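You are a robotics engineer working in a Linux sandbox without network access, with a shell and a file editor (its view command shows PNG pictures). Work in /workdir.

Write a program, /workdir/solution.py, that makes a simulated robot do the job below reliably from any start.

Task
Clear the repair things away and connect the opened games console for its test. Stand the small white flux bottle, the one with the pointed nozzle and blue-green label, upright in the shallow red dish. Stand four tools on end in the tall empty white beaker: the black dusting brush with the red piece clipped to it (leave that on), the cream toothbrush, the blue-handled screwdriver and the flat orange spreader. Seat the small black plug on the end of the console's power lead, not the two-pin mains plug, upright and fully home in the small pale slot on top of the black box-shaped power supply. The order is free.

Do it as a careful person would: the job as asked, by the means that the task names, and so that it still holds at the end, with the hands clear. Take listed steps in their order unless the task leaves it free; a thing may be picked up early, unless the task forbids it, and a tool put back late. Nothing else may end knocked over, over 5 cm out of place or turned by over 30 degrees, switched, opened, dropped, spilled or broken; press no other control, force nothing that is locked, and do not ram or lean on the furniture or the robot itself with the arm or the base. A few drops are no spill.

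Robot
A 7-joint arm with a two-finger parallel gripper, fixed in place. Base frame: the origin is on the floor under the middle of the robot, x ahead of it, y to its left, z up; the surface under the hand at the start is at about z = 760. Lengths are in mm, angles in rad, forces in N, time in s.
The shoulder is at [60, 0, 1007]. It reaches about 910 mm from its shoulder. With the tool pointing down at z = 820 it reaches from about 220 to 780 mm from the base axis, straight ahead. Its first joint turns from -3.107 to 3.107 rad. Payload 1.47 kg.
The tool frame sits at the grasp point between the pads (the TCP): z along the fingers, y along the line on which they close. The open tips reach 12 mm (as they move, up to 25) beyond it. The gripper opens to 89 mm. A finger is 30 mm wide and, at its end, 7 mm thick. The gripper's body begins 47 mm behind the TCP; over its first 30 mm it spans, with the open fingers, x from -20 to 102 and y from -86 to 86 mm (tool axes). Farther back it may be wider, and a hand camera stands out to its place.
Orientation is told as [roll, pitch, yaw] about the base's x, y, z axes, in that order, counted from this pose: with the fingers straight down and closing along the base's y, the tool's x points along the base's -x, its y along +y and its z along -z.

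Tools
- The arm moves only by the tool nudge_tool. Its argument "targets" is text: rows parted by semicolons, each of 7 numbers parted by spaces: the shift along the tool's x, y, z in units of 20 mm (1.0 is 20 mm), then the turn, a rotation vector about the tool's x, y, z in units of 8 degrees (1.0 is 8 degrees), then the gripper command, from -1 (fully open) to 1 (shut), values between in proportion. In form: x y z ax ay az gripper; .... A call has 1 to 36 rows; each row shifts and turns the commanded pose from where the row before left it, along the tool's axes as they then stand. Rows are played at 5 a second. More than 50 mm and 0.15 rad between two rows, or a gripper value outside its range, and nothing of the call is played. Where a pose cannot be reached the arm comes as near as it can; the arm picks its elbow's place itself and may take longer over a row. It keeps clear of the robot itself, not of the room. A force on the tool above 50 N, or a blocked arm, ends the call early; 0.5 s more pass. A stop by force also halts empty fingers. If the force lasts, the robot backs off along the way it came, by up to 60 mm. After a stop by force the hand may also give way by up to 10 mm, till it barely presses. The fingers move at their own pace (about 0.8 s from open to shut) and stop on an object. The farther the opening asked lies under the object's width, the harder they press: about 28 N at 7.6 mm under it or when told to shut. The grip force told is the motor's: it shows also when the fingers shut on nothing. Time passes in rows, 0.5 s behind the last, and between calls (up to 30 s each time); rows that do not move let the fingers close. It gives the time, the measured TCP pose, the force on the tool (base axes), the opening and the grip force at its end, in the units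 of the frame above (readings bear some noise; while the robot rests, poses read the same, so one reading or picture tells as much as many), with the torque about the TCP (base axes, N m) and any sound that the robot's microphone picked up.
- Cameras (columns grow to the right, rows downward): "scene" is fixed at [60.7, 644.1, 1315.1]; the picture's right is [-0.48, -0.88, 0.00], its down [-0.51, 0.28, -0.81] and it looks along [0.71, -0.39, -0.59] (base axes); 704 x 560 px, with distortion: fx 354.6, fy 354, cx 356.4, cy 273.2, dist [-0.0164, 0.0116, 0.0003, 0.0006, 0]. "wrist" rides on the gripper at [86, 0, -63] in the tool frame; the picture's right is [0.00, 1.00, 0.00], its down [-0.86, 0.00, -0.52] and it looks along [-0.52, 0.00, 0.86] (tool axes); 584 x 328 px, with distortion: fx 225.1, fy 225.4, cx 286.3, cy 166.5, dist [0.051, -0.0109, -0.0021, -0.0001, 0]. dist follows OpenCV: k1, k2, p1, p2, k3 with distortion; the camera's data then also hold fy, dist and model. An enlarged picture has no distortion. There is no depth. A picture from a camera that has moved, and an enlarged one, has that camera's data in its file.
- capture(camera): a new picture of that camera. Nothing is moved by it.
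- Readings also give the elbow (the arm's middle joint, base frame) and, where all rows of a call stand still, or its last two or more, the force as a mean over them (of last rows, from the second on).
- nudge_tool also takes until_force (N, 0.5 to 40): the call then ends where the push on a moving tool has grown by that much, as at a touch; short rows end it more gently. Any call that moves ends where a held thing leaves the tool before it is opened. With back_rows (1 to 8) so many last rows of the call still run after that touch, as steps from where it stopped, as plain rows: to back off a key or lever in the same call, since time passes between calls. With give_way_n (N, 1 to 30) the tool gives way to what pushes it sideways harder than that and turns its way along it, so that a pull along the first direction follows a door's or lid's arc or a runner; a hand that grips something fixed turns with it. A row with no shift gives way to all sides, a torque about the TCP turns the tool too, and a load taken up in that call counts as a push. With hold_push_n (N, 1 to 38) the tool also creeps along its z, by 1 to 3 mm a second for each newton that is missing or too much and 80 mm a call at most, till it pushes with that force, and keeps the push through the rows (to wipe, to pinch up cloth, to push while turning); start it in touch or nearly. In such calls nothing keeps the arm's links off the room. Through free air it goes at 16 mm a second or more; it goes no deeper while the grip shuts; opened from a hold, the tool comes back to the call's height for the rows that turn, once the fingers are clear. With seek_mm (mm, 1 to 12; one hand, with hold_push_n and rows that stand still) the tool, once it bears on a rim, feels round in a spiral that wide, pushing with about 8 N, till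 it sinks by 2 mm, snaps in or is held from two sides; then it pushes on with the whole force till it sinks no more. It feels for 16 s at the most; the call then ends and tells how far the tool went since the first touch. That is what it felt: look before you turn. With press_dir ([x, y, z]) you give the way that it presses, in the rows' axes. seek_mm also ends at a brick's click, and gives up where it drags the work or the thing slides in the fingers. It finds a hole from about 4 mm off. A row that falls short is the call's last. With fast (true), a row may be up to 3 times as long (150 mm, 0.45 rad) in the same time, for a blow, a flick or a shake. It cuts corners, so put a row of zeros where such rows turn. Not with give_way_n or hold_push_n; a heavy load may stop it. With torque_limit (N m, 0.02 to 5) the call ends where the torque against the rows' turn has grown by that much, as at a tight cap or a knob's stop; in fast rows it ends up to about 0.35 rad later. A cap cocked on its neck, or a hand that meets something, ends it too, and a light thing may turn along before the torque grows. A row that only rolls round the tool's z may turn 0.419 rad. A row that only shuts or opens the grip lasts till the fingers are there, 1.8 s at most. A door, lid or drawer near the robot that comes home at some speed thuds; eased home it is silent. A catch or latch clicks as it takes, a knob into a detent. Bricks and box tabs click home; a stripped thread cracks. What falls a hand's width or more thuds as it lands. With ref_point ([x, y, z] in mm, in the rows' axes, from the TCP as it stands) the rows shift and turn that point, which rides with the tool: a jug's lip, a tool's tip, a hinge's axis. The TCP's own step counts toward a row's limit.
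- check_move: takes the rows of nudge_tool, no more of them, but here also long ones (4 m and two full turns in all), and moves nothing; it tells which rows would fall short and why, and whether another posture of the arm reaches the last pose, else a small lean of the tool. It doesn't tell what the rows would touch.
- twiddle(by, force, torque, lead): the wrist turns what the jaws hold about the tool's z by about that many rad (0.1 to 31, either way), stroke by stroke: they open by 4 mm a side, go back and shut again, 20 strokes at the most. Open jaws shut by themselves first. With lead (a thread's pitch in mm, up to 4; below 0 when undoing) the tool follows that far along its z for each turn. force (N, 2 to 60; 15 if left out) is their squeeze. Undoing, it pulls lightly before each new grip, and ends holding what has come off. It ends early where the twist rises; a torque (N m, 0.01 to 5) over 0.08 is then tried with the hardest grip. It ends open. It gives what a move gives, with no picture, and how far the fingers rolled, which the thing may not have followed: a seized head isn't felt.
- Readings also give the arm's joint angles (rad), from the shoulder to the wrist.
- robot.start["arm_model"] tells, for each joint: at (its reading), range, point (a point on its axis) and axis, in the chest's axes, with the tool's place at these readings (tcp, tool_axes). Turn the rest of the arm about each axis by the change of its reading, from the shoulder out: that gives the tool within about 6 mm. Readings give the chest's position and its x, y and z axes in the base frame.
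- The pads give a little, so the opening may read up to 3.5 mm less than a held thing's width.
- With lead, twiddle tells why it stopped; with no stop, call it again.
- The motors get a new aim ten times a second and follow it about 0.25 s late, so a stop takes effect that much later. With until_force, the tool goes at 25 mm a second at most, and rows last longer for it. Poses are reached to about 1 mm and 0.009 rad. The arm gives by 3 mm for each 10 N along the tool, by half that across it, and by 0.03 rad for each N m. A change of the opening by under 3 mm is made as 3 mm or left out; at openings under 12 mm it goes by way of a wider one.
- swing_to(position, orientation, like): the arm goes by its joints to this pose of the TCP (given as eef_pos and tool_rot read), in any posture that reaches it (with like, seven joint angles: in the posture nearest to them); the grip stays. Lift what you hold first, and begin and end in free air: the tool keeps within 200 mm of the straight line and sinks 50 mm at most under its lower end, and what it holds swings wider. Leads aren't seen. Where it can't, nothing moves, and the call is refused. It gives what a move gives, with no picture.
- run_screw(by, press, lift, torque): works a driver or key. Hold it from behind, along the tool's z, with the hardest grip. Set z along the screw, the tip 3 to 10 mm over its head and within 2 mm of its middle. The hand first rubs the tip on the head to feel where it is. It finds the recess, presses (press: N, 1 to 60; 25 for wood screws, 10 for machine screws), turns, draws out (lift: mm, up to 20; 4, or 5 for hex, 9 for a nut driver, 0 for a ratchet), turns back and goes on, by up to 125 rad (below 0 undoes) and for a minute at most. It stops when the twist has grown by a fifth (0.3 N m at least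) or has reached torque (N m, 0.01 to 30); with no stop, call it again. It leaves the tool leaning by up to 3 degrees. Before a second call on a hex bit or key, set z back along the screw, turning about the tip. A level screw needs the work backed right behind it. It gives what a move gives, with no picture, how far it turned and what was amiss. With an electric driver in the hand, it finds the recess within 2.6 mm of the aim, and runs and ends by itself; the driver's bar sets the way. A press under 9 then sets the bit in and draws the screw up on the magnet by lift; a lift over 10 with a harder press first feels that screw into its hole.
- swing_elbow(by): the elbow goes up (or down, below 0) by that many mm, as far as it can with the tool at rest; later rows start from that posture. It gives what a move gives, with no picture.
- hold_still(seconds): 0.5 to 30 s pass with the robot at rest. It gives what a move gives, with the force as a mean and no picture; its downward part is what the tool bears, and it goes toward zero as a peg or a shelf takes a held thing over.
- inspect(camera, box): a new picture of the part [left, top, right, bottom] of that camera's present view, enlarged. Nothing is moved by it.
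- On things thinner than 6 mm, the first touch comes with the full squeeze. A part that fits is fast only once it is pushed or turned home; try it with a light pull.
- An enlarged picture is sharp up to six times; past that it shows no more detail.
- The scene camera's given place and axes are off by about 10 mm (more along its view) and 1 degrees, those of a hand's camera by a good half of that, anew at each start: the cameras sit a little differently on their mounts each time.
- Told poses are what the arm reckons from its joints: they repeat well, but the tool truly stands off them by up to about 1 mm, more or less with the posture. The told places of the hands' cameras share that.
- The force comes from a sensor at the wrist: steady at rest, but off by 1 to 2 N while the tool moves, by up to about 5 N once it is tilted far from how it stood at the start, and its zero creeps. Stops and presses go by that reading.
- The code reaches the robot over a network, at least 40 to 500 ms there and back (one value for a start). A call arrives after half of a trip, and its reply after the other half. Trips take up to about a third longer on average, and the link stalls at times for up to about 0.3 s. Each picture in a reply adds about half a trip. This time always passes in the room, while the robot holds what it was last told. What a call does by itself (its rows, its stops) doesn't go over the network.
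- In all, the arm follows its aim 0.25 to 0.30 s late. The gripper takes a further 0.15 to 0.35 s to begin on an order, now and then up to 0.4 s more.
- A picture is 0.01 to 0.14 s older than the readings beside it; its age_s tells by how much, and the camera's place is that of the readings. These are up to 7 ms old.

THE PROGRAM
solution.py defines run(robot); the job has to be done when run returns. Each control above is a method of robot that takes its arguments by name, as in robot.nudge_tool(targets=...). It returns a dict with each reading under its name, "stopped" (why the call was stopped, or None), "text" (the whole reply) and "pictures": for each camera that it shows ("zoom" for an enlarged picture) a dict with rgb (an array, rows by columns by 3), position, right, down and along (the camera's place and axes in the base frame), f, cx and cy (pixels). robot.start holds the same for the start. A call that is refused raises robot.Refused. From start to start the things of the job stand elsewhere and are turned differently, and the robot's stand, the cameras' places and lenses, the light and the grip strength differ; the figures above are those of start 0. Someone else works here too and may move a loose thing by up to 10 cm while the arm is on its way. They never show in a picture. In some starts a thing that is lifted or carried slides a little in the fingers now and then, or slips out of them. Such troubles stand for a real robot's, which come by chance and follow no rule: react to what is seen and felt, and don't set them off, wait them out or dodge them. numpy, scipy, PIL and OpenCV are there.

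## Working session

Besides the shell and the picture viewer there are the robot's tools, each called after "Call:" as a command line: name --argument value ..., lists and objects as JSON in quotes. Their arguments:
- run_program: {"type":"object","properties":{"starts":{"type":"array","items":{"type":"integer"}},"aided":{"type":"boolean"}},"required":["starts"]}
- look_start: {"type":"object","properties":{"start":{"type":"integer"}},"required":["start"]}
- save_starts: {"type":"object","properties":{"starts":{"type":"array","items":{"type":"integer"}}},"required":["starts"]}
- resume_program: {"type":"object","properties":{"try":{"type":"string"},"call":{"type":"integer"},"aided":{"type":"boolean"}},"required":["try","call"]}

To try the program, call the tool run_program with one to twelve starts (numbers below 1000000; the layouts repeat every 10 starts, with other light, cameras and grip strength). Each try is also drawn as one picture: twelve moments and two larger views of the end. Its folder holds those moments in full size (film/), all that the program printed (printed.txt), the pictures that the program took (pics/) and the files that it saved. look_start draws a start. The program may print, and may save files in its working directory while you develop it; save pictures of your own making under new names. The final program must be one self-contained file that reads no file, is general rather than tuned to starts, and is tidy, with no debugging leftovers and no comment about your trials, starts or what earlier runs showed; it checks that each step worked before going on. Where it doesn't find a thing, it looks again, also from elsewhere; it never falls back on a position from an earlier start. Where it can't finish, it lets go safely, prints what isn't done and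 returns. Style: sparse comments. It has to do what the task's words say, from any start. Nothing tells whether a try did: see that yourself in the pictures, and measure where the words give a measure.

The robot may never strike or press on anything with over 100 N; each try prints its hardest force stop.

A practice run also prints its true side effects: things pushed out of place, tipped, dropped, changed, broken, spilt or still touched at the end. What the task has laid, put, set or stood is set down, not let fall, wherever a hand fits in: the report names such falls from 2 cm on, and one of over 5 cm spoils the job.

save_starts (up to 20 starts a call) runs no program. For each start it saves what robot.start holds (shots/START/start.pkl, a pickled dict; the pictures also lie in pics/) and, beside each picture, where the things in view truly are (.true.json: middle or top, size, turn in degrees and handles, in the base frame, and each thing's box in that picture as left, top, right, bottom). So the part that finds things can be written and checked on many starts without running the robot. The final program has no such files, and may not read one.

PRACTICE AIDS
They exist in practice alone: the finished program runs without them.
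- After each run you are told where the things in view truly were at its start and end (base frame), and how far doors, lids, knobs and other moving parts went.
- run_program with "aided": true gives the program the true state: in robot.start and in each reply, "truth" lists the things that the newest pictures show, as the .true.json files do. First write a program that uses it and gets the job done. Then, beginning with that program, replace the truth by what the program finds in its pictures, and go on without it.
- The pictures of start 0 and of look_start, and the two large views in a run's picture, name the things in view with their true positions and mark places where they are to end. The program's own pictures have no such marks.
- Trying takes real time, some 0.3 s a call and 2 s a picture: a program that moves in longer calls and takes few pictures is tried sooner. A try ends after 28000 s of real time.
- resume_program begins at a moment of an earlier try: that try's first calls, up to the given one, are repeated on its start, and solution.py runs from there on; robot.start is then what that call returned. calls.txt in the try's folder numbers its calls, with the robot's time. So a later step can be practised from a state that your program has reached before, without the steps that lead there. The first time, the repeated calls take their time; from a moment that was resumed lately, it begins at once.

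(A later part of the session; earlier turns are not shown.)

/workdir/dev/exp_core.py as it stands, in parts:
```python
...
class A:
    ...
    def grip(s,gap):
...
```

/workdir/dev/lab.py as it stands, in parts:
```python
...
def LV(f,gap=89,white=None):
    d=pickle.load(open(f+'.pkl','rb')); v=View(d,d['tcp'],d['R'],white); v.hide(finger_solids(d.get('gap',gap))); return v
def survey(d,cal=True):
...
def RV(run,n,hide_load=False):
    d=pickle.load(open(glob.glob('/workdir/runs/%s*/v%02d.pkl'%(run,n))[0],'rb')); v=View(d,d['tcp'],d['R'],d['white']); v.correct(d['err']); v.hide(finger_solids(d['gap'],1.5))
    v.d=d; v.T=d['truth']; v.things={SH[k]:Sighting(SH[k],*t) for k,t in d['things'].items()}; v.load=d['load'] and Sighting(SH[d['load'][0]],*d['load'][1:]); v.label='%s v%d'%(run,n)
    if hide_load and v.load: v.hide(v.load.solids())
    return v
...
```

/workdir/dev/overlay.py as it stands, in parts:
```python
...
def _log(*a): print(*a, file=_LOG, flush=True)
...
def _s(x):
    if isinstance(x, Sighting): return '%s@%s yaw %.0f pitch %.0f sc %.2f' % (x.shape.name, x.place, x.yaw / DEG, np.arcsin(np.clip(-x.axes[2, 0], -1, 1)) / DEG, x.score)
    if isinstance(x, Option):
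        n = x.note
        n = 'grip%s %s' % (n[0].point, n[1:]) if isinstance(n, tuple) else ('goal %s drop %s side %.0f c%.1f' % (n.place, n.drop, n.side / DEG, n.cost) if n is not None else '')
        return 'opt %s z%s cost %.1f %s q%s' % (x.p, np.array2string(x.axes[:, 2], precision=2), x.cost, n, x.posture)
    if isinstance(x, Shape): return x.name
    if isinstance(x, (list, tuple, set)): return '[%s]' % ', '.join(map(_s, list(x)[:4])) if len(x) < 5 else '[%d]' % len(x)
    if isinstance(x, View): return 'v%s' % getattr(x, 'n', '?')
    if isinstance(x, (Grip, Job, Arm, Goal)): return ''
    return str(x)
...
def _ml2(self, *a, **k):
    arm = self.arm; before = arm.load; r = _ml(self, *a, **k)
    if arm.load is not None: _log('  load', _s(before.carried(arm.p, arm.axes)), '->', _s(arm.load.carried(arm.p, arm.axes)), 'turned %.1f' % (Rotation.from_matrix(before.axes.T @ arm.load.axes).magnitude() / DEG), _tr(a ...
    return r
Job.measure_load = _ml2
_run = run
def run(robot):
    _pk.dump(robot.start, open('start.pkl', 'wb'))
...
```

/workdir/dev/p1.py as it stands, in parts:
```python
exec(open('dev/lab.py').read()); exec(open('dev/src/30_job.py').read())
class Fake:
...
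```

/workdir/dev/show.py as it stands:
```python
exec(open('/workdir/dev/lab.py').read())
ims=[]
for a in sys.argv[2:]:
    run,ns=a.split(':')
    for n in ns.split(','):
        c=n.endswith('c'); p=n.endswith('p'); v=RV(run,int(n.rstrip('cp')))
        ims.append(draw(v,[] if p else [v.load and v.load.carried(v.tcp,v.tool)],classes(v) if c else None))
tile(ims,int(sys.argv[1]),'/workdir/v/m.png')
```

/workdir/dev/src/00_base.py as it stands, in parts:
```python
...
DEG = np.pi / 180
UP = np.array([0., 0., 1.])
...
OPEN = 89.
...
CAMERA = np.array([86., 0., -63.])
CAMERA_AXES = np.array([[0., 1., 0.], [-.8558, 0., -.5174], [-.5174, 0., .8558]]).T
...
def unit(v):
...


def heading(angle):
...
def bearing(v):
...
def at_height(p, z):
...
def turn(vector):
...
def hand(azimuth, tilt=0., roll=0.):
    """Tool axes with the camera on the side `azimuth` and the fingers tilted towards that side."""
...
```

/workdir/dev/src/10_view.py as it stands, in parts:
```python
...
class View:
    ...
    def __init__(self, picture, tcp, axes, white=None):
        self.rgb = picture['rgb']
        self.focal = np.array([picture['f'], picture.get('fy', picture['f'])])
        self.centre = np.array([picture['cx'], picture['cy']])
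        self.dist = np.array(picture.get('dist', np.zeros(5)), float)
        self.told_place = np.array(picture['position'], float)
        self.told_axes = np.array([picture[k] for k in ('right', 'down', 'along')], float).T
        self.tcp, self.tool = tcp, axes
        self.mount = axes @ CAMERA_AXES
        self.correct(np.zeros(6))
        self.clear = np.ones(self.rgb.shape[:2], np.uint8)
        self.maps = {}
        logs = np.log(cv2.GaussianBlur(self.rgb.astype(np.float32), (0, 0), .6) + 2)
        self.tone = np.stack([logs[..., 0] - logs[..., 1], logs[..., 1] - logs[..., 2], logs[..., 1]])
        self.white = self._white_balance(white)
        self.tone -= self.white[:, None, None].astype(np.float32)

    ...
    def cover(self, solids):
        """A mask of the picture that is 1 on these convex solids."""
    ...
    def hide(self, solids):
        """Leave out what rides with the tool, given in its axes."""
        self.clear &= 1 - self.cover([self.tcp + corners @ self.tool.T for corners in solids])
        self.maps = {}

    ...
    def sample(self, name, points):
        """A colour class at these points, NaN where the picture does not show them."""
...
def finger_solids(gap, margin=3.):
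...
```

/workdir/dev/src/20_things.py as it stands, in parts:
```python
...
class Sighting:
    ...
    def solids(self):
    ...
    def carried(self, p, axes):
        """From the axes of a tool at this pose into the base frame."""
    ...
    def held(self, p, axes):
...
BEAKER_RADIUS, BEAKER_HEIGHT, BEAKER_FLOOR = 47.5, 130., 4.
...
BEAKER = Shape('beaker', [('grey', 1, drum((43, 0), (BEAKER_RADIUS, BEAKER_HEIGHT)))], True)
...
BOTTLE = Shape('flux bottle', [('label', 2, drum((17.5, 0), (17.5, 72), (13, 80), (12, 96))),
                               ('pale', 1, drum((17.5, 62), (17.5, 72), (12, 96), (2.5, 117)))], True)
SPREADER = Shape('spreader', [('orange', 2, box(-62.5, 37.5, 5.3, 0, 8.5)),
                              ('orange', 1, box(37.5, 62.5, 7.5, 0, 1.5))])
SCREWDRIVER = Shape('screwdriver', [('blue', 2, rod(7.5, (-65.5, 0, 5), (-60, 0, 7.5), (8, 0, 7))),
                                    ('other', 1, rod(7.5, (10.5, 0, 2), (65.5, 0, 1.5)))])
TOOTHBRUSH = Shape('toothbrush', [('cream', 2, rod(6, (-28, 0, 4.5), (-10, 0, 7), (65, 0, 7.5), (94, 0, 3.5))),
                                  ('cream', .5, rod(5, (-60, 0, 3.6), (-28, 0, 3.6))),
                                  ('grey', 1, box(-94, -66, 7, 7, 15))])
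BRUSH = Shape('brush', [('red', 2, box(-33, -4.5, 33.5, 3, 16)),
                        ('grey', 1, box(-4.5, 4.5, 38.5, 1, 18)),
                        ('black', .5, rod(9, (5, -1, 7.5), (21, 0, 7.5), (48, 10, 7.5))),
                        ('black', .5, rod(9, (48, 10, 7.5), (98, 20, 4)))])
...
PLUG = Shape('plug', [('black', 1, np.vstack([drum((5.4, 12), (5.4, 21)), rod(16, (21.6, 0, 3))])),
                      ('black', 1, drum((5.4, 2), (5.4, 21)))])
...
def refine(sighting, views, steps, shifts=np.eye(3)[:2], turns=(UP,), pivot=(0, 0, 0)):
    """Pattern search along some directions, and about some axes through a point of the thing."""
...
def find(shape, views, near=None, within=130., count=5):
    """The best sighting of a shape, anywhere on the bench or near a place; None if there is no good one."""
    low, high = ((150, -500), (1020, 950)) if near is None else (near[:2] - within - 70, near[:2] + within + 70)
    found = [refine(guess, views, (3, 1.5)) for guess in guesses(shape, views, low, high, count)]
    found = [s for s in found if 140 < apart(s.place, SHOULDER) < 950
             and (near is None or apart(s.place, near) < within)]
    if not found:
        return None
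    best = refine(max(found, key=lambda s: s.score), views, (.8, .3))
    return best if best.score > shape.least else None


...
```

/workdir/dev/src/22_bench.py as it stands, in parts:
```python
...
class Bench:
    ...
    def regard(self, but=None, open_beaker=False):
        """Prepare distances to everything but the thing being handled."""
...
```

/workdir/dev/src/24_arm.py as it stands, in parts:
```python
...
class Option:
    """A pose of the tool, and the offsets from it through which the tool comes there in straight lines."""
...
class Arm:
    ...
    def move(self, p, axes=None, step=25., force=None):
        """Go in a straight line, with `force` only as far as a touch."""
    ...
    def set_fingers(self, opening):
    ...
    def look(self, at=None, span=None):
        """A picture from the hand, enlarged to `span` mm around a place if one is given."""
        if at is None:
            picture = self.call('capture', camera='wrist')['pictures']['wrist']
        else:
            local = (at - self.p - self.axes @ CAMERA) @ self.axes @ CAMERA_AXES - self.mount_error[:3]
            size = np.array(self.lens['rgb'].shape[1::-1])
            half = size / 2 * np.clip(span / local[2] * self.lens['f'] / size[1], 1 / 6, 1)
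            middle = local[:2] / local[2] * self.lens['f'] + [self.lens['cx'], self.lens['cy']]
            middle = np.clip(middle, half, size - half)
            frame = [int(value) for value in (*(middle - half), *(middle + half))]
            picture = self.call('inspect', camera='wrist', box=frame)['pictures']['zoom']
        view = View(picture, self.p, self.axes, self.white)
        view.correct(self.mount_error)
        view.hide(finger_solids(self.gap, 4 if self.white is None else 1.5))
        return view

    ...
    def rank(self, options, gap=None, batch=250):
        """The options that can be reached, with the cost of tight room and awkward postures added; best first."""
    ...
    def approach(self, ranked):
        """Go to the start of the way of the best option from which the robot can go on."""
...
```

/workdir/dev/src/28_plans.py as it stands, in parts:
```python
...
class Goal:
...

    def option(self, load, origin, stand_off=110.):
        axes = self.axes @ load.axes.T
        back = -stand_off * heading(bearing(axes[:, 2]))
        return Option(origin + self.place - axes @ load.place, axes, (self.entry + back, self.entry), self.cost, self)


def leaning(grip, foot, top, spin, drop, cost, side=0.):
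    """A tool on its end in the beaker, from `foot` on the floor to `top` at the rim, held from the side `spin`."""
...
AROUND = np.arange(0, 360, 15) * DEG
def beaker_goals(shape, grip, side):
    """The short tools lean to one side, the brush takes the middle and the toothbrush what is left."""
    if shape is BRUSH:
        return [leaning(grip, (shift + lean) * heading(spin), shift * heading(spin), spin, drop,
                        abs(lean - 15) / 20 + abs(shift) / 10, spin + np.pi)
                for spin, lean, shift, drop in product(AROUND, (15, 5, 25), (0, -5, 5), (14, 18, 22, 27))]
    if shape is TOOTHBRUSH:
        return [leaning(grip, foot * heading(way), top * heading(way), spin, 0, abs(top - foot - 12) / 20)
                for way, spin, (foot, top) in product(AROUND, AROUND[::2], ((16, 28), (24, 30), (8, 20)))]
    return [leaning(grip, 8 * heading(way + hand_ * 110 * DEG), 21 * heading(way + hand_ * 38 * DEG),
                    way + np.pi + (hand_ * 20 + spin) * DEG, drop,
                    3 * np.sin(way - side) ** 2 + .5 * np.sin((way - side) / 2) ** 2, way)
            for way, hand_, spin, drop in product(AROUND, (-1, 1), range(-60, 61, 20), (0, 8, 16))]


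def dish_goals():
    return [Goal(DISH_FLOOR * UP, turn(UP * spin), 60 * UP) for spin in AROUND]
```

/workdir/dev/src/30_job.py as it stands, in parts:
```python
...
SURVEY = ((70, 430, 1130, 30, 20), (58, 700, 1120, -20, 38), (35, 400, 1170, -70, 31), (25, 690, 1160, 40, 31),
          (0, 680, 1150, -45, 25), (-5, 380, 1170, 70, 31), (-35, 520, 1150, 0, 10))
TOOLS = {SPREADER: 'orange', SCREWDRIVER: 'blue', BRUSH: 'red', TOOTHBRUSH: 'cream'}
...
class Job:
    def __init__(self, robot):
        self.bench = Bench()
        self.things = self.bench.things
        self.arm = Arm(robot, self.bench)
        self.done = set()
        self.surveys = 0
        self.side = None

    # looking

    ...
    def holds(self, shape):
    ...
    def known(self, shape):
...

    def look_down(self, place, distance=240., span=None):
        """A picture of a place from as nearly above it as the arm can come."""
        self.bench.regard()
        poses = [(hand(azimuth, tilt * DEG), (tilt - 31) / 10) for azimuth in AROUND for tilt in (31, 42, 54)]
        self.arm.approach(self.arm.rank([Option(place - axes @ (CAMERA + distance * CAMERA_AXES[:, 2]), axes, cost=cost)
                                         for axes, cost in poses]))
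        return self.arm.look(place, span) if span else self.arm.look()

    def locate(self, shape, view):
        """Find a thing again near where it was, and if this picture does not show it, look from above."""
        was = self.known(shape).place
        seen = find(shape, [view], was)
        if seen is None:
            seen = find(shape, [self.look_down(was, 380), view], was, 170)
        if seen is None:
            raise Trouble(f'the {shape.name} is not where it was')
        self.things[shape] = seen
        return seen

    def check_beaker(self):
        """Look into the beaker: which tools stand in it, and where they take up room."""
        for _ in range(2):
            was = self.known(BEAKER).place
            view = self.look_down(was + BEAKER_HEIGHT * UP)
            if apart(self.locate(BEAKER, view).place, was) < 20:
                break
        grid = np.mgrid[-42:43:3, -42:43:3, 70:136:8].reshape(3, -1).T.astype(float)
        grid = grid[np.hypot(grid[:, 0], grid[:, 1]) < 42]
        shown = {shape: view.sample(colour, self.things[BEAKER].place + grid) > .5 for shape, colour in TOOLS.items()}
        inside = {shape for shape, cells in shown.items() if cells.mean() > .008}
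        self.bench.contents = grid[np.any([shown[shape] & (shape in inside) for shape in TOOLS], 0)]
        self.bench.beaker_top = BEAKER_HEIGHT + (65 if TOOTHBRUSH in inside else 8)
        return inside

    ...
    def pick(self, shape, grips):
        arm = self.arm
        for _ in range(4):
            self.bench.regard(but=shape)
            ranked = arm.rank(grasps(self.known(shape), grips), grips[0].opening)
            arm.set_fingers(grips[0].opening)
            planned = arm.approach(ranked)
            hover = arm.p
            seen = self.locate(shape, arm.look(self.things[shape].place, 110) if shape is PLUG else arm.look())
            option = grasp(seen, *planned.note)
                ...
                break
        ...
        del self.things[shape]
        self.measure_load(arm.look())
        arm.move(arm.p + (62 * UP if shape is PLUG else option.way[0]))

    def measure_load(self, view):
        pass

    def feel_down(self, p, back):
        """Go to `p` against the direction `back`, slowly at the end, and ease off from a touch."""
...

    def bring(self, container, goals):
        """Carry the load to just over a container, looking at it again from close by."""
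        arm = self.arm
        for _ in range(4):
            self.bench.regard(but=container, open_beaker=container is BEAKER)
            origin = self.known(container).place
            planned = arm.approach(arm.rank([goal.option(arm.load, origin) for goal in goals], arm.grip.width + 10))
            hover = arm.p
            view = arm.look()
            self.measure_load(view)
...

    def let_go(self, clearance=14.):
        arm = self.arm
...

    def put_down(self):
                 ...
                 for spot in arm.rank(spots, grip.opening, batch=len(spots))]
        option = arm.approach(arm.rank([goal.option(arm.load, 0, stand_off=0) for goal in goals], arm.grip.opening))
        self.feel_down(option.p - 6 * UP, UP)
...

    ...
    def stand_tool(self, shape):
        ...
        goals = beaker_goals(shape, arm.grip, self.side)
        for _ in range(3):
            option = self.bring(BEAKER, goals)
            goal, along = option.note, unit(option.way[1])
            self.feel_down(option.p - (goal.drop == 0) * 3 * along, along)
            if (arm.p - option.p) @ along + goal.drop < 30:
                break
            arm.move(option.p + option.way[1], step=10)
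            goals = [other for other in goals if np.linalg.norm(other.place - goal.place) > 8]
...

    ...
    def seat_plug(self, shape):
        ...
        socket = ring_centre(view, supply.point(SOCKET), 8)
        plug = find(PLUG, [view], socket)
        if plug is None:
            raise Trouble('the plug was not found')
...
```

View /workdir/v/m.png

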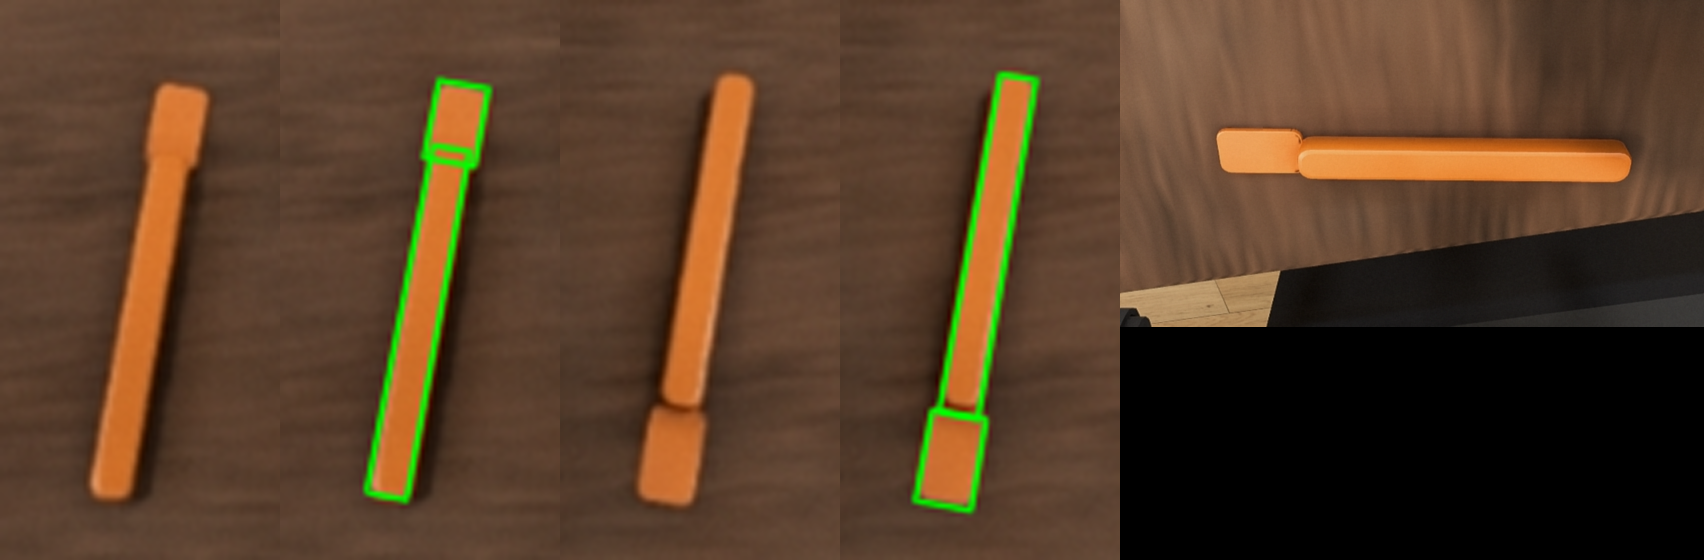

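```bash
cd /workdir/dev/src; python3 - <<'E'
s=open('20_things.py').read()
s=s.replace("""    best = refine(max(found, key=lambda s: s.score), views, (.8, .3))
    return best if""","""    best = max(found, key=lambda s: s.score)
    ends = [best] if shape.round else [best, replace(best, axes=turn(UP * np.pi) @ best.axes)]
    best = max((refine(end, views, (3, 1.5, .8, .3)) for end in ends), key=lambda s: s.score)
    return best if""")
open('20_things.py','w').write(s)

s=open('10_view.py').read()
s=s.replace('''        """Leave out what rides with the tool, given in its axes."""
        self.clear &= 1 - self.cover([self.tcp + corners @ self.tool.T for corners in solids])
''','''        self.clear &= 1 - self.cover(solids)
''').replace("        self.tcp, self.tool = tcp, axes\n","")
open('10_view.py','w').write(s)
s=open('24_arm.py').read()
s=s.replace("        view.hide(finger_solids(self.gap, 4 if self.white is None else 1.5))","        view.hide([self.p + corners @ self.axes.T for corners in finger_solids(self.gap, 4 if self.white is None else 1)])")
open('24_arm.py','w').write(s)
s=open('../lab.py').read()
s=s.replace("v.hide(finger_solids(d.get('gap',gap)))","v.tcp,v.tool=d['tcp'],d['R']; v.hide([v.tcp+c@v.tool.T for c in finger_solids(d.get('gap',gap))])").replace("v.hide(finger_solids(d['gap'],1.5))","v.tcp,v.tool=d['tcp'],d['R']; v.hide([v.tcp+c@v.tool.T for c in finger_solids(d['gap'],1)])").replace("v.hide(v.load.solids())","v.hide(v.load.carried(v.tcp,v.tool).solids())")
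open('../lab.py','w').write(s)

s=open('28_plans.py').read()
s=s.replace("""    def option(self, load, origin, stand_off=110.):
        axes = self.axes @ load.axes.T
        back = -stand_off * heading(bearing(axes[:, 2]))
        return Option(origin + self.place - axes @ load.place, axes, (self.entry + back, self.entry), self.cost, self)
""","""    def option(self, load, origin):
        axes = self.axes @ load.axes.T
        return Option(origin + self.place - axes @ load.place, axes, (self.entry,), self.cost, self)
""")
old=s[s.index("    if shape is BRUSH:\n        return [leaning"):s.index("def dish_goals")]
s=s.replace(old,'''    if shape is BRUSH:
        return [leaning(grip, turn(UP * spin) @ [shift + lean, sideways, 0], shift * heading(spin), spin, drop,
                        abs(lean - 12) / 20 + abs(shift) / 10 + sideways / 15, spin + np.pi)
                for spin, lean, sideways, shift, drop in product(AROUND, (12, 2, 22), (0, 9), (0, -5, 5), (15, 19, 25))]
    if shape is TOOTHBRUSH:
        return [leaning(grip, foot * heading(way), top * heading(way), spin, 0, abs(top - foot - 12) / 20)
                for way, spin, (foot, top) in product(AROUND, AROUND[::2], ((16, 28), (24, 30), (8, 20)))]
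    return [leaning(grip, foot * heading(way + half), top * heading(way + half), way + half + np.pi + swerve, drop,
                    3 * np.sin(way - side) ** 2 + .5 * np.sin((way - side) / 2) ** 2 + abs(swerve) + (14 - foot) / 12, way)
            for way, half, swerve, (foot, top), drop
            in product(AROUND, (-.6, .6), (0, -.4, .4, -.8, .8), ((14, 26), (4, 21)), (0, 7, 15))]


def crowding(goal, balls, others):
    """How much a tool on its way to a goal presses on those already there. Low down they give way easily."""
    centres = goal.place + balls[:, :3] @ goal.axes.T + np.array([0, .15, .3])[:, None, None] * goal.entry
    overlap = np.maximum(balls[:, 3] + 2 - others.query(centres, distance_upper_bound=15)[0], 0)
    return (overlap * np.where(centres[..., 2] > 95, .6, .2)).max()


''')
open('28_plans.py','w').write(s)

s=open('30_job.py').read()
old=s[s.index("    def look_down("):s.index("    def locate(")]
s=s.replace(old,'''    def look_down(self, place, distance, span=None):
        """A picture of a place from nearly above it, past the fingers and what they hold."""
        arm = self.arm
        self.bench.regard()
        if arm.load is None and arm.opening < OPEN:
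            arm.set_fingers(OPEN)
        ray = CAMERA_AXES @ unit(np.array([0, -.1, 1] if arm.load is None else [.35, -.2, 1]))
        options = []
        for azimuth, tilt in product(AROUND, (25, 35, 45, 55)):
            axes = hand(azimuth, tilt * DEG)
            slant = (axes @ arm.load.axes)[2, 2] if self.holds(BOTTLE) else -(axes @ ray)[2]
            options.append(Option(place - axes @ (CAMERA + distance * ray), axes, cost=30 * (1 - slant)))
        arm.approach(arm.rank(options))
        view = arm.look(place, span) if span else arm.look()
        if arm.load is not None:
            self.measure_load(view)
            view.hide(arm.load.carried(arm.p, arm.axes).solids())
        return view

''')
s=s.replace("self.look_down(was + BEAKER_HEIGHT * UP)","self.look_down(was + BEAKER_HEIGHT * UP, 240)")
old=s[s.index("        grid = np.mgrid[-42"):s.index("        self.bench.beaker_top =")]
s=s.replace(old,'''        grid = np.mgrid[-42:43:3, -42:43:3, 48:136:6].reshape(3, -1).T.astype(float)
        grid = grid[np.hypot(grid[:, 0], grid[:, 1]) < 42]
        shown = {shape: view.sample(colour, self.things[BEAKER].place + grid) > .5 for shape, colour in TOOLS.items()}
        inside = {shape for shape, cells in shown.items() if cells.mean() > .008}
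        leaning_room = grid[:, 2] < 66 + 1.6 * np.hypot(grid[:, 0], grid[:, 1])
        self.crowd = grid[(shown[SPREADER] | shown[SCREWDRIVER]) & leaning_room]
        self.bench.contents = grid[shown[BRUSH] & (grid[:, 2] > 100)]
''')
s=s.replace("        self.side = None\n","        self.side = None\n        self.crowd = np.zeros((0, 3))\n")
old=s[s.index("    def measure_load("):s.index("    def feel_down(")]
s=s.replace(old,'''    def measure_load(self, view, lying=False):
        """Correct the place of the load in the fingers by a picture."""
        arm = self.arm
        told = arm.load.carried(arm.p, arm.axes)
        along, across, normal = told.axes.T
        if told.shape in TOOLS:
            seen = refine(told, [view], (3, 1.5, .7), [along], [normal] if lying else [normal, across], arm.grip.point)
            if seen.score > .3:
                arm.load = seen.held(arm.p, arm.axes)

''')
s=s.replace("        self.measure_load(arm.look())\n","        self.measure_load(arm.look(), lying=True)\n")
old=s[s.index("    def bring("):s.index("    def let_go(")]
s=s.replace(old,'''    def bring(self, container, goals):
        """Carry the load to just over a container, looking at it again on the way."""
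        arm = self.arm
        top = self.known(container).solids()[0][:, 2].max()
        origin = self.locate(container, self.look_down(at_height(self.things[container].place, top), 270)).place
        self.bench.regard(but=container, open_beaker=container is BEAKER)
        return arm.approach(arm.rank([goal.option(arm.load, origin) for goal in goals], arm.grip.width + 10))

''')
s=s.replace("goal.option(arm.load, 0, stand_off=0)","goal.option(arm.load, 0)")
s=s.replace("""        for _ in range(3):
            option = self.bring(BEAKER, goals)
            goal, along = option.note, unit(option.way[1])
""","""        if len(self.crowd):
            balls, others = shape.balls(), cKDTree(self.crowd)
            goals = [replace(goal, cost=goal.cost + crowding(goal, balls, others)) for goal in goals]
        for _ in range(3):
            option = self.bring(BEAKER, goals)
            goal, along = option.note, unit(option.way[0])
            arm.look()
            arm.move(option.p + 65 * along, step=5, force=3.5)
            arm.look()
""")
s=s.replace("arm.move(option.p + option.way[1], step=10)","arm.move(option.p + option.way[0], step=10)")
s=s.replace("""        plug = find(PLUG, [view], socket)
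""","""        view.hide([corners for other, seen in self.things.items() if other in TOOLS for corners in seen.solids()])
        plug = find(PLUG, [view], socket)
""")
open('30_job.py','w').write(s)

s=open('../overlay.py').read()
s=s.replace("""_run = run
""","""_cb = Job.check_beaker
def _cb2(self):
    r = _cb(self); b = _T.get('water beaker')
    for n in ('paste spreader', 'torx screwdriver', 'dusting brush', 'toothbrush'):
        t = _T.get(n)
        if b and t and t['centre'][2] > 790: d = np.array(t['centre']) - b['centre']; _log('    IN %s r %.0f dir %.0f yaw %s tilt %s z %s' % (n, np.hypot(*d[:2]), bearing(d) / DEG, t['yaw'], t['tilt'], t['foot_top_z']))
    return r
Job.check_beaker = _cb2
_run = run
""").replace("""'goal %s drop %s side %.0f c%.1f' % (n.place, n.drop, n.side / DEG, n.cost) if n is not None else ''""","""'goal %s drop %s side %.0f c%.1f' % (n.place, n.drop, n.side / DEG, n.cost) if isinstance(n, Goal) else ''""")
s=s.replace("_s(before.carried(arm.p, arm.axes)), '->', _s(arm.load.carried(arm.p, arm.axes)), 'turned","_s(arm.load.carried(arm.p, arm.axes)), 'moved', before.axes.T @ (arm.load.place - before.place), 'turned")
open('../overlay.py','w').write(s)
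E
cd /workdir; sed -i "s/; exec(open('dev\/src\/30_job.py').read())//" dev/p1.py; cat > dev/lg.sh <<'E'
#!/bin/bash
# brief log
for d in /workdir/runs/$1*; do echo "== $d"; grep -v "look v" $d/log.txt | awk '/^SURVEY/{s=1;print;next} /^[A-Z]/{s=0} !(s&&/find/)' | grep -E -v "^    #" | grep -v -E "^  (bring|camera_error)" | sed -e 's/ pitch -0//; s/ \[[0-9.]*s\]$//; s/  */ /g; s/\.0,/,/g; s/\.0\]/]/g' | cut -c1-${2:-170}; done
E
chmod +x dev/lg.sh; python3 dev/p1.py | cut -c1-250; dev/build.sh
```

```text
_start1 B[ 402. -281.] side240 | sprea 0.4(0,45,10,0) >0.3 d7 s0 0.2s | screw 1.9(0,45,20,0) >0.1 d0 s0 0.2s | brush 0.2(0,30,4,0) >1.9 d19 s0 0.2s | plug 2.7(180,0,-10,-9) | flux  0.1(0,38,90,0) >0.3 d0 s120 0.1s | tooth 1.4(0,45,-10,0) >0.1 d0 s120
start20 B[460. 138.] side435 | sprea 0.2(0,45,0,0) >0.3 d7 s0 0.2s | screw 0.9(0,38,10,0) >0.2 d0 s0 0.2s | brush 0.2(0,30,0,0) >1.9 d19 s0 0.2s | plug 2.2(180,0,10,5) | flux  0.2(0,38,45,0) >0.4 d0 s-75 0.1s | tooth 2.9(180,45,0,0) >0.1 d0 s-75 0.4s
start22 B[358. -92.] side255 | sprea 1.2(0,45,20,0) >1.0 d0 s-15 0.2s | screw NONE | brush 0.2(0,30,0,0) >1.9 d19 s0 0.2s | plug 1.3(180,0,10,5) | flux  0.1(0,38,135,0) >0.3 d0 s105 0.1s | tooth 0.4(0,45,0,0) >0.1 d0 s105 0.4s
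start23 B[ 364. -119.] side405 | sprea 1.3(0,45,10,0) >0.3 d7 s0 0.2s | screw 0.2(0,45,0,0) >0.1 d0 s0 0.2s | brush 0.2(0,30,4,0) >1.9 d19 s0 0.2s | plug 0.7(180,0,10,0) | flux  0.2(0,38,60,0) >0.1 d0 s-45 0.1s | tooth 0.2(0,45,0,0) >0.1 d0 s-45 0.4s
start24 B[371.  43.] side300 | sprea 1.2(0,45,0,0) >0.3 d7 s0 0.2s | screw 1.6(0,38,20,0) >0.2 d0 s0 0.2s | brush 0.2(0,30,4,0) >1.9 d19 s0 0.2s | plug 0.6(180,0,10,0) | flux  0.9(0,46,345,0) >0.4 d0 s60 0.1s | tooth 1.1(0,30,0,0) >0.1 d0 s60 0.4s
start25 B[329. -84.] side270 | sprea 2.8(0,30,-20,0) >1.2 d15 s0 0.2s | screw 4.2(0,38,-42,0) >0.3 d0 s0 0.2s | brush 0.3(0,30,4,0) >1.9 d19 s0 0.2s | plug 2.4(180,0,10,5) | flux  0.1(0,38,135,0) >0.3 d0 s90 0.1s | tooth 1.3(0,30,-10,0) >0.1 d0 s90 0
start26 B[390. -61.] side285 | sprea 0.8(0,38,-10,0) >0.6 d7 s0 0.2s | screw 1.3(0,30,-10,0) >0.6 d7 s0 0.2s | brush 0.2(0,30,4,0) >1.9 d19 s0 0.2s | plug 2.4(180,0,10,5) | flux  0.1(0,38,120,0) >0.3 d0 s75 0.1s | tooth 0.8(0,38,-10,0) >0.1 d0 s75 0.
start27 B[ 394. -167.] side255 | sprea 2.6(180,45,0,0) >2.0 d15 s0 0.2s | screw NONE | brush 0.2(0,30,4,0) >1.9 d19 s0 0.2s | plug 1.8(180,0,-10,-5) | flux  0.1(0,38,105,0) >0.3 d0 s105 0.1s | tooth 0.1(0,45,0,0) >0.1 d0 s105 0.4s
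start28 B[298.  -4.] side285 | sprea 2.8(0,30,-10,0) >8.0 d15 s15 0.2s | screw 0.5(0,45,-10,0) >4.5 d15 s0 0.2s | brush 0.3(0,30,4,0) >3.7 d19 s-90 0.2s | plug 0.6(180,0,10,0) | flux  0.1(0,38,120,0) >0.3 d0 s75 0.1s | tooth 0.1(0,45,0,0) >0.1 d0 s75
start29 B[ 354. -125.] side270 | sprea 0.4(0,45,0,0) >0.3 d7 s0 0.2s | screw NONE | brush 0.2(0,30,4,0) >1.9 d19 s0 0.2s | plug 0.8(180,0,0,-5) | flux  0.1(0,38,120,0) >0.3 d0 s90 0.1s | tooth 2.1(0,45,10,0) >0.1 d0 s90 0.4s
1340 solution.py
```

Call:
run_program --starts '[23]' --aided true

```text
start 23: the program ran to its end; ended at 645 s after 330 calls; force stops 0; side effects: none; picture: runs/016_start23/film.png
truly, at the start (base frame, mm): flux bottle middle [442.0, 741.0, 803.0], turned -156.0 degrees; screw dish top [690.0, 110.0, 764.0], turned -90.0 degrees; dusting brush middle [818.0, 241.0, 769.0], turned -81.0 degrees; water beaker middle [364.0, -119.0, 825.0], turned -103.0 degrees; toothbrush middle [366.0, 493.0, 767.0], turned 37.0 degrees; torx screwdriver middle [406.0, 348.0, 767.0], turned -75.0 degrees; paste spreader middle [289.0, 133.0, 764.0], turned -111.0 degrees; console lead plug middle [688.0, 277.0, 771.0], turned -89.0 degrees; console power supply middle [560.0, 255.0, 784.0], turned 180.0 degrees; soldering station power key middle [640.0, 28.0, 846.0], slid to -0.0 (shut 0.0, open 2.0); soldering iron lead middle [530.0, -6.0, 769.0]; temperature dial middle [682.0, -24.0, 853.0], turned to -120.0 degrees (shut -120.0, open 120.0); soldering iron middle [657.0, -115.0, 800.0], turned 0.0 degrees
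truly, at the end (base frame, mm): flux bottle middle [690.0, 109.0, 807.0], turned 69.0 degrees; screw dish top [690.0, 110.0, 764.0], turned -90.0 degrees; dusting brush middle [368.0, -122.0, 830.0], turned -58.0 degrees; water beaker middle [364.0, -119.0, 825.0], turned -103.0 degrees; toothbrush middle [392.0, -136.0, 854.0], turned 120.0 degrees; torx screwdriver middle [359.0, -135.0, 826.0], turned 82.0 degrees; paste spreader middle [342.0, -122.0, 825.0], turned 12.0 degrees; console lead plug middle [621.0, 262.0, 818.0], turned -95.0 degrees; console power supply middle [560.0, 254.0, 784.0], turned 180.0 degrees; brass wool middle [620.0, -210.0, 782.0], slid to -0.0 (shut 0.0, open 12.0); brass wool tip cleaner middle [620.0, -210.0, 774.0], turned -90.0 degrees; soldering iron middle [657.0, -115.0, 800.0], turned 0.0 degrees
truly, parts that move: soldering station power key slides from 0 (shut) to 2 (open) mm: -0 at the start, -0 to -0 on the way, -0 at the end; temperature dial turns from -120 (shut) to 120 (open) degrees: -120 at the start, -120 to -120 on the way, -120 at the end; brass wool slides from 0 (shut) to 12 (open) mm: -0 at the start, -0 to -0 on the way, -0 at the end; fume extractor key slides from 0 (shut) to 2 (open) mm: -0 at the start, -0 to -0 on the way, -0 at the end; 12 V key slides from 0 (shut) to 2 (open) mm: -0 at the start, -0 to -0 on the way, -0 at the end; cooling fan rotor turns from 0 (shut) to 360 (open) degrees: -0 at the start, -0 to 0.1 on the way, 0.1 at the end; resistor box lid turns from 0 (shut) to 105 (open) degrees: -0 at the start, -0 to -0 on the way, -0 at the end; extractor rotor turns from 0 (shut) to 360 (open) degrees: -0.3 at the start, -0.3 to -0.3 on the way, -0.3 at the end
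Trouble: the fingers met something on their way to the spreader.
Trouble: the plug is not in its socket.
Trouble: the socket was not found.
Trouble: the toothbrush is not in the beaker.
Trouble: the toothbrush was not found.
Not done: plug, toothbrush.
```

```bash
cd /workdir; dev/lg.sh 016 165 | sed 's/ q\[.*//' ; sed -n '/^PICK  spreader/,/^RECOVER/p' runs/016_start23/log.txt | grep "    #" | head -12 | cut -c1-130;  sed -n '/^SEAT_PLUG/,/^RECOVER/p' runs/016_start23/log.txt | grep -E "    #" | head -24 | cut -c1-100
```

```text
== /workdir/runs/016_start23
SURVEY (#0)
STAND_TOOL spreader (#21)
 brush_side() -> 3.9269908169872414 
PICK spreader (#21)
 chose opt [308.4 185.8 789.8] z[-0.14 -0.69 -0.71] cost 1.4 grip(-50, 0, 1.5) (45, 10, 0)
 find(spreader [v8]) -> spreader@[288.2 133. 760. ] yaw -112 sc 0.77 TRUE [289, 133, 764] yaw -111.0 tilt 0 z [760, 769]
 pick TROUBLE the fingers met something on their way to the spreader
 stand_tool TROUBLE the fingers met something on their way to the spreader
RECOVER (#31)
SURVEY (#33)
STAND_TOOL spreader (#55)
PICK spreader (#55)
 chose opt [309.2 262.2 789.8] z[-0.1 -0.7 -0.71] cost 1.3 grip(-50, 0, 1.5) (45, 10, 0)
 find(spreader [v16]) -> spreader@[292.4 208.8 760. ] yaw -108 sc 0.75 TRUE [293, 209, 764] yaw -108.0 tilt 0 z [760, 769]
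 load spreader@[299.5 206.3 760.9] yaw -99 pitch 0 sc 0.64 moved [ 0.8 -0.5 0. ] turned 0.5 TRUE [300, 207, 765] yaw -98.0 tilt 2 z [760, 770]
BRING beaker (#66)
 chose opt [ 468.4 -70. 1050.9] z[-0.11 -0.41 -0.91] cost 1.8
 load spreader@[ 455.2 -114.4 999.9] yaw -107 pitch 23 sc 0.54 moved [ 3.6 -1. -3. ] turned 3.6 TRUE [456, -113, 1007] yaw -105.0 tilt 19 z [982, 1032]
 find(beaker [v18]) -> beaker@[ 365.2 -118.5 760. ] yaw 0 sc 0.71 TRUE [364, -119, 825] yaw -103.0 tilt 0 z [760, 890]
 chose opt [ 367.2 -118.4 891.9] z[-0.58 -0.09 -0.81] cost 0.2 goal [-20.6 -3.9 66.1] drop 0 side 225 c0.0
 find(beaker [v21]) -> beaker@[ 362.7 -119.8 760. ] yaw 0 sc 0.68 TRUE [364, -119, 825] yaw -103.0 tilt 0 z [760, 890]
 check_beaker() -> [spreader] 
 IN paste spreader r 22 dir -177 yaw 11.0 tilt 74 z [764, 886]
STAND_TOOL screwdriver (#84)
PICK screwdriver (#84)
 chose opt [391.2 407.6 789.8] z[ 0.18 -0.68 -0.71] cost 0.3 grip(-53, 0, 1.5) (45, 0, 0)
 find(screwdriver [v22]) -> screwdriver@[405.4 350.1 760. ] yaw -75 sc 0.89 TRUE [406, 348, 767] yaw -75.0 tilt 0 z [760, 775]
 load screwdriver@[405.1 351. 760.5] yaw -76 sc 0.68 moved [-0.7 -0.5 -0. ] turned 0.5 TRUE [406, 348, 767] yaw -75.0 tilt 0 z [760, 775]
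BRING beaker (#96)
 chose opt [ 466.6 -70.8 1050.9] z[-0.11 -0.41 -0.91] cost 1.8
 load screwdriver@[ 456. -112.1 991.1] yaw -106 pitch 32 sc 0.69 moved [ 2.3 -0.5 -10.9] turned 11.9 TRUE [455, -119, 1007] yaw -105.0 tilt 20 z [978, 1037]
 find(beaker [v24]) -> beaker@[ 362.9 -118.5 760. ] yaw 0 sc 0.71 TRUE [364, -119, 825] yaw -103.0 tilt 0 z [760, 890]
 chose opt [ 361.7 -125.6 899.5] z[-0.1 -0.45 -0.89] cost 0.3 goal [ -5.1 -27.2 68.5] drop 0 side 225 c0.0
 find(beaker [v27]) -> beaker@[ 362.8 -119.8 760. ] yaw 0 sc 0.68 TRUE [364, -119, 825] yaw -103.0 tilt 0 z [760, 890]
 check_beaker() -> [spreader, screwdriver] 
 IN paste spreader r 22 dir -175 yaw 13.0 tilt 74 z [764, 886]
 IN torx screwdriver r 16 dir -104 yaw 83.0 tilt 72 z [762, 891]
STAND_TOOL brush (#115)
PICK brush (#115)
 chose opt [751.6 227.1 786.4] z[ 0.58 0.07 -0.81] cost 2.5 grip(-37, 0, 2) (36, -4, 0)
 find(brush [v28]) -> brush@[786.2 233.5 760. ] yaw 10 sc 0.56 TRUE [818, 241, 769] yaw -81.0 tilt 0 z [760, 779]
 load brush@[788. 232.7 761.2] yaw 10 sc 0.57 moved [1.4 2.1 0. ] turned 3.3 TRUE [820, 238, 770] yaw -80.0 tilt 0 z [760, 780]
BRING beaker (#126)
 chose opt [ 428.2 -25.4 1050.9] z[ 0.11 -0.41 -0.91] cost 1.8
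 load brush@[ 438.5 -56.2 1020.9] yaw -72 pitch 7 sc 0.58 moved [ 0.1 -0. 2.5] turned 3.8 TRUE [449, -88, 1020] yaw -161.0 tilt 11 z [998, 1042]
 find(beaker [v30]) -> beaker@[ 363.6 -119.9 760. ] yaw 0 sc 0.72 TRUE [364, -119, 825] yaw -103.0 tilt 0 z [760, 890]
 chose opt [ 375.9 -112.7 917.9] z[-0.67 -0.43 -0.61] cost 2.3 goal [ -7.4 -4.3 119.6] drop 19 side 210 c1.7
 find(beaker [v33]) -> beaker@[ 365. -119.3 760. ] yaw 0 sc 0.61 TRUE [364, -119, 825] yaw -103.0 tilt 0 z [760, 890]
 check_beaker() -> [brush, screwdriver] 
 IN paste spreader r 22 dir -172 yaw 12.0 tilt 74 z [764, 887]
 IN torx screwdriver r 17 dir -107 yaw 82.0 tilt 72 z [762, 891]
 IN dusting brush r 5 dir -37 yaw -58.0 tilt 84 z [762, 899]
SEAT_PLUG plug (#146)
 ring_centre(v34 [621. 255.3 808. ]) -> [620.5 254.2 808. ] 
 find(plug [v34]) -> plug@[688.7 268.3 760. ] yaw 90 sc 0.56 TRUE [688, 277, 771] yaw -89.0 tilt 11 z [759, 783]
PICK plug (#149)
 chose opt [689.2 276.1 790.9] z[ 0.09 0.02 -1. ] cost 2.3 grip(23, 0, 6) (0, 10, 5)
 find(plug [v35]) -> plug@[686.5 271. 760. ] yaw 89 sc 0.47 TRUE [688, 277, 771] yaw -89.0 tilt 11 z [759, 783]
 load plug@[691.1 271.2 760.2] yaw 99 pitch 0 sc 0.00 moved [0. 0. 0.] turned 0.0 TRUE [690, 276, 771] yaw -85.0 tilt 8 z [760, 783]
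 ring_centre(v37 [620.5 254.2 808. ]) -> [619. 256.8 808. ] 
 barrel_centre(v37 [622.3 262.2 819.8]) -> [621.2 262.1 819.8] 
 holds_fast([620.5 265.5 840. ]) -> True 
 check_socket() -> False 
 seat_plug TROUBLE the plug is not in its socket
RECOVER (#172)
SURVEY (#174)
SEAT_PLUG plug (#195)
 ring_centre TROUBLE the socket was not found
 seat_plug TROUBLE the socket was not found
RECOVER (#198)
SURVEY (#200)
STAND_BOTTLE flux bottle (#220)
PICK flux bottle (#220)
 chose opt [442.2 736. 826.6] z[ 0. 0.62 -0.79] cost 0.1 grip(0, 0, 38) (38, 90, 0)
 find(flux bottle [v54]) -> flux bottle@[442.9 740. 760. ] yaw 0 sc 0.97 TRUE [442, 741, 803] yaw -156.0 tilt 0 z [760, 846]
 load flux bottle@[442.3 740. 760.1] yaw 90 pitch 0 sc 0.00 moved [0. 0. 0.] turned 0.0 TRUE [443, 741, 803] yaw -156.0 tilt 0 z [760, 846]
BRING dish (#233)
 load flux bottle@[577.8 35.8 857.8] yaw 75 pitch 3 sc 0.00 moved [0. 0. 0.] turned 0.0 TRUE [579, 39, 901] yaw -171.0 tilt 3 z [857, 945]
 find(dish [v56]) -> dish@[689. 109. 760.] yaw 0 sc 0.94 TRUE [690, 110, 770] yaw -90.0 tilt 0 z [760, 779]
 chose opt [686.7 111.3 830.6] z[ 0.44 -0.44 -0.79] cost 0.3 goal [0. 0. 4.] drop 0.0 side 0 c0.0
 check_dish() -> True 
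STAND_TOOL toothbrush (#253)
PICK toothbrush (#253)
 chose opt [297.1 440.3 789.8] z[ 0.56 0.43 -0.71] cost 0.1 grip(-80, 0, 1.5) (45, 0, 0)
 find(toothbrush [v58]) -> toothbrush@[367.1 493.3 760. ] yaw 38 sc 0.87 TRUE [366, 493, 767] yaw 37.0 tilt 0 z [760, 775]
 load toothbrush@[366.7 492.6 759.9] yaw 37 sc 0.63 moved [-0.7 -1. -0. ] turned 0.7 TRUE [366, 493, 768] yaw 37.0 tilt 1 z [760, 775]
BRING beaker (#264)
 chose opt [ 430.4 -24.9 1050.9] z[ 0.11 -0.41 -0.91] cost 1.8
 load toothbrush@[448.1 -95. 994.8] yaw -75 pitch 19 sc 0.63 moved [0. 1. 2.1] turned 1.7 TRUE [449, -96, 999] yaw -75.0 tilt 20 z [960, 1038]
 find(beaker [v60]) -> beaker@[ 364. -119.9 760. ] yaw 0 sc 0.70 TRUE [364, -119, 825] yaw -103.0 tilt 0 z [760, 890]
 chose opt [ 407.9 -132.1 942.3] z[-0.42 0.61 -0.67] cost 0.1 goal [21.1 11.6 97.7] drop 0 side 0 c0.0
 find(beaker [v63]) -> beaker@[ 364.6 -118.9 760. ] yaw 0 sc 0.58 TRUE [364, -119, 825] yaw -103.0 tilt 0 z [760, 890]
 check_beaker() -> [brush, spreader, screwdriver] 
 IN paste spreader r 22 dir -172 yaw 12.0 tilt 74 z [764, 887]
 IN torx screwdriver r 17 dir -107 yaw 82.0 tilt 72 z [762, 891]
 IN dusting brush r 5 dir -37 yaw -58.0 tilt 84 z [762, 898]
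 IN toothbrush r 33 dir -31 yaw 120.0 tilt 108 z [762, 946]
 stand_tool TROUBLE the toothbrush is not in the beaker
RECOVER (#286)
SURVEY (#288)
STAND_TOOL toothbrush (#308)
 stand_tool TROUBLE the toothbrush was not found
RECOVER (#308)
SURVEY (#310)
    #22 t44 nudge [ 217.2  345.8 1041.5] F[-0.9  0.5 -0.5] gap 47.9
    #23 t47 swing [250.2 306.4 991.7] F[ 0.4 -0.1 -0.1] gap 47.9
    #24 t50 swing [284.  267.4 942.5] F[ 1.3 -0.4  0.9] gap 47.9
    #25 t52 swing [316.5 227.5 892.1] F[ 2.  -1.7  0.9] gap 47.9
    #28 t55 nudge [312.4 208.7 846.3] F[ 2.3 -1.3  0.9] gap 47.9
    #29 t58 nudge!3.5 [309.6 192.2 801.7] F[ 2.  -1.3  0.8] gap 47.9
    #30 t60 nudge!2.5 [308.3 189.  795.9] F[ 1.9 -1.5  1.8] gap 48.3 STOP stopped in row 6: the force on the tool changed by as mu
    #31 t61 nudge [308.2 190.6 796.8] F[ 2.3 -1.3  1. ] gap 47.9
    #56 t114 nudge [ 460.9 -195.8 1073.1] F[ 0.3 -0.2  0.2] gap 47.9
    #57 t117 swing [388.1  54.7 982. ] F[ 0.8 -0.4  0. ] gap 47.9
    #58 t120 swing [314.6 304.9 891.7] F[ 2.3 -1.6  0.9] gap 47.9
    #61 t122 nudge [313.  286.  846.9] F[ 2.1 -1.5  1.1] gap 47.9
    #147 t290 swing [ 465.    31.7 1005.8] F[-0.9  0.4  0.1] gap 88.9
    #148 t293 swing [608.2 206.3 974.6] F[-1.3  0.2 -0.6] gap 88.9
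    #150 t296 nudge [608.  208.2 974.8] F[-1.1  0.1 -0.6] gap 31.5
    #151 t300 swing [646.  242.2 942.5] F[-0.7  0.   0. ] gap 31.5
    #152 t303 swing [684.4 275.4 910.5] F[ 0.4 -0.9  0.6] gap 31.5
    #155 t306 nudge [684.  278.2 857.7] F[ 0.6 -0.1  0.3] gap 31.5
    #156 t309 nudge!3.5 [686.8 278.  804.1] F[ 0.3 -0.5  0.2] gap 31.5
    #157 t311 nudge!2.5 [687.1 278.8 791. ] F[ 0.  -0.7  0.3] gap 31.5
    #158 t313 nudge [687.1 278.8 791. ] F[ 0.3 -0.9  0.2] gap 10.6
    #160 t316 nudge [686.8 279.1 853. ] F[ 0.1 -0.4  0. ] gap 10.6
    #161 t318 nudge [622.1 270.3 848.8] F[ 6.6 -0.2 -1.5] gap 10.6
    #163 t320 nudge [620.4 265.4 845.7] F[ 6.3  0.2 -1.1] gap 10.6
    #164 t322 nudge!3 [620.5 265.5 840. ] F[ 3.7 -0.9 -0.5] gap 10.6 STOP stopped in row 7: the forc
    #165 t325 nudge!20 [620.2 266.1 837.8] F[ 3.  -1.1 -0.2] gap 10.6 STOP stopped in row 10: the fo
    #166 t327 nudge [619.6 265.4 839.4] F[ 6.4  0.4 -5.2] gap 10.6
    #167 t330 nudge [620.3 265.3 837.7] F[ 0.2 -0.5  0. ] gap 30.8
    #168 t332 nudge [618.7 265.4 897.6] F[ 0.4 -0.3  0.3] gap 30.8
    #169 t333 nudge [619.1 266.2 938.3] F[ 0.4 -0.5  0.1] gap 30.8
    #170 t336 nudge [618.8 266.2 937.8] F[ 0.3 -0.4 -0.1] gap 88.9
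    #171 t338 swing [606.3 304.5 913.4] F[ 1.4 -1.1  0.9] gap 88.9
    #196 t387 swing [ 428.5  -50.3 1024.1] F[-0.4  0.  -0.1] gap 88.9
    #197 t389 swing [474.3 211.7 974.2] F[-1.1  0.7 -0.4] gap 88.9
```

```bash
cd /workdir; python3 dev/show.py 3 016:24,19,20,30,31,32,33p,62,63p,35p,37p,38p; grep -E "#16[3-6]" runs/016_start23/log.txt | grep -o "HEARD.*"
```

```text
HEARD snap
```

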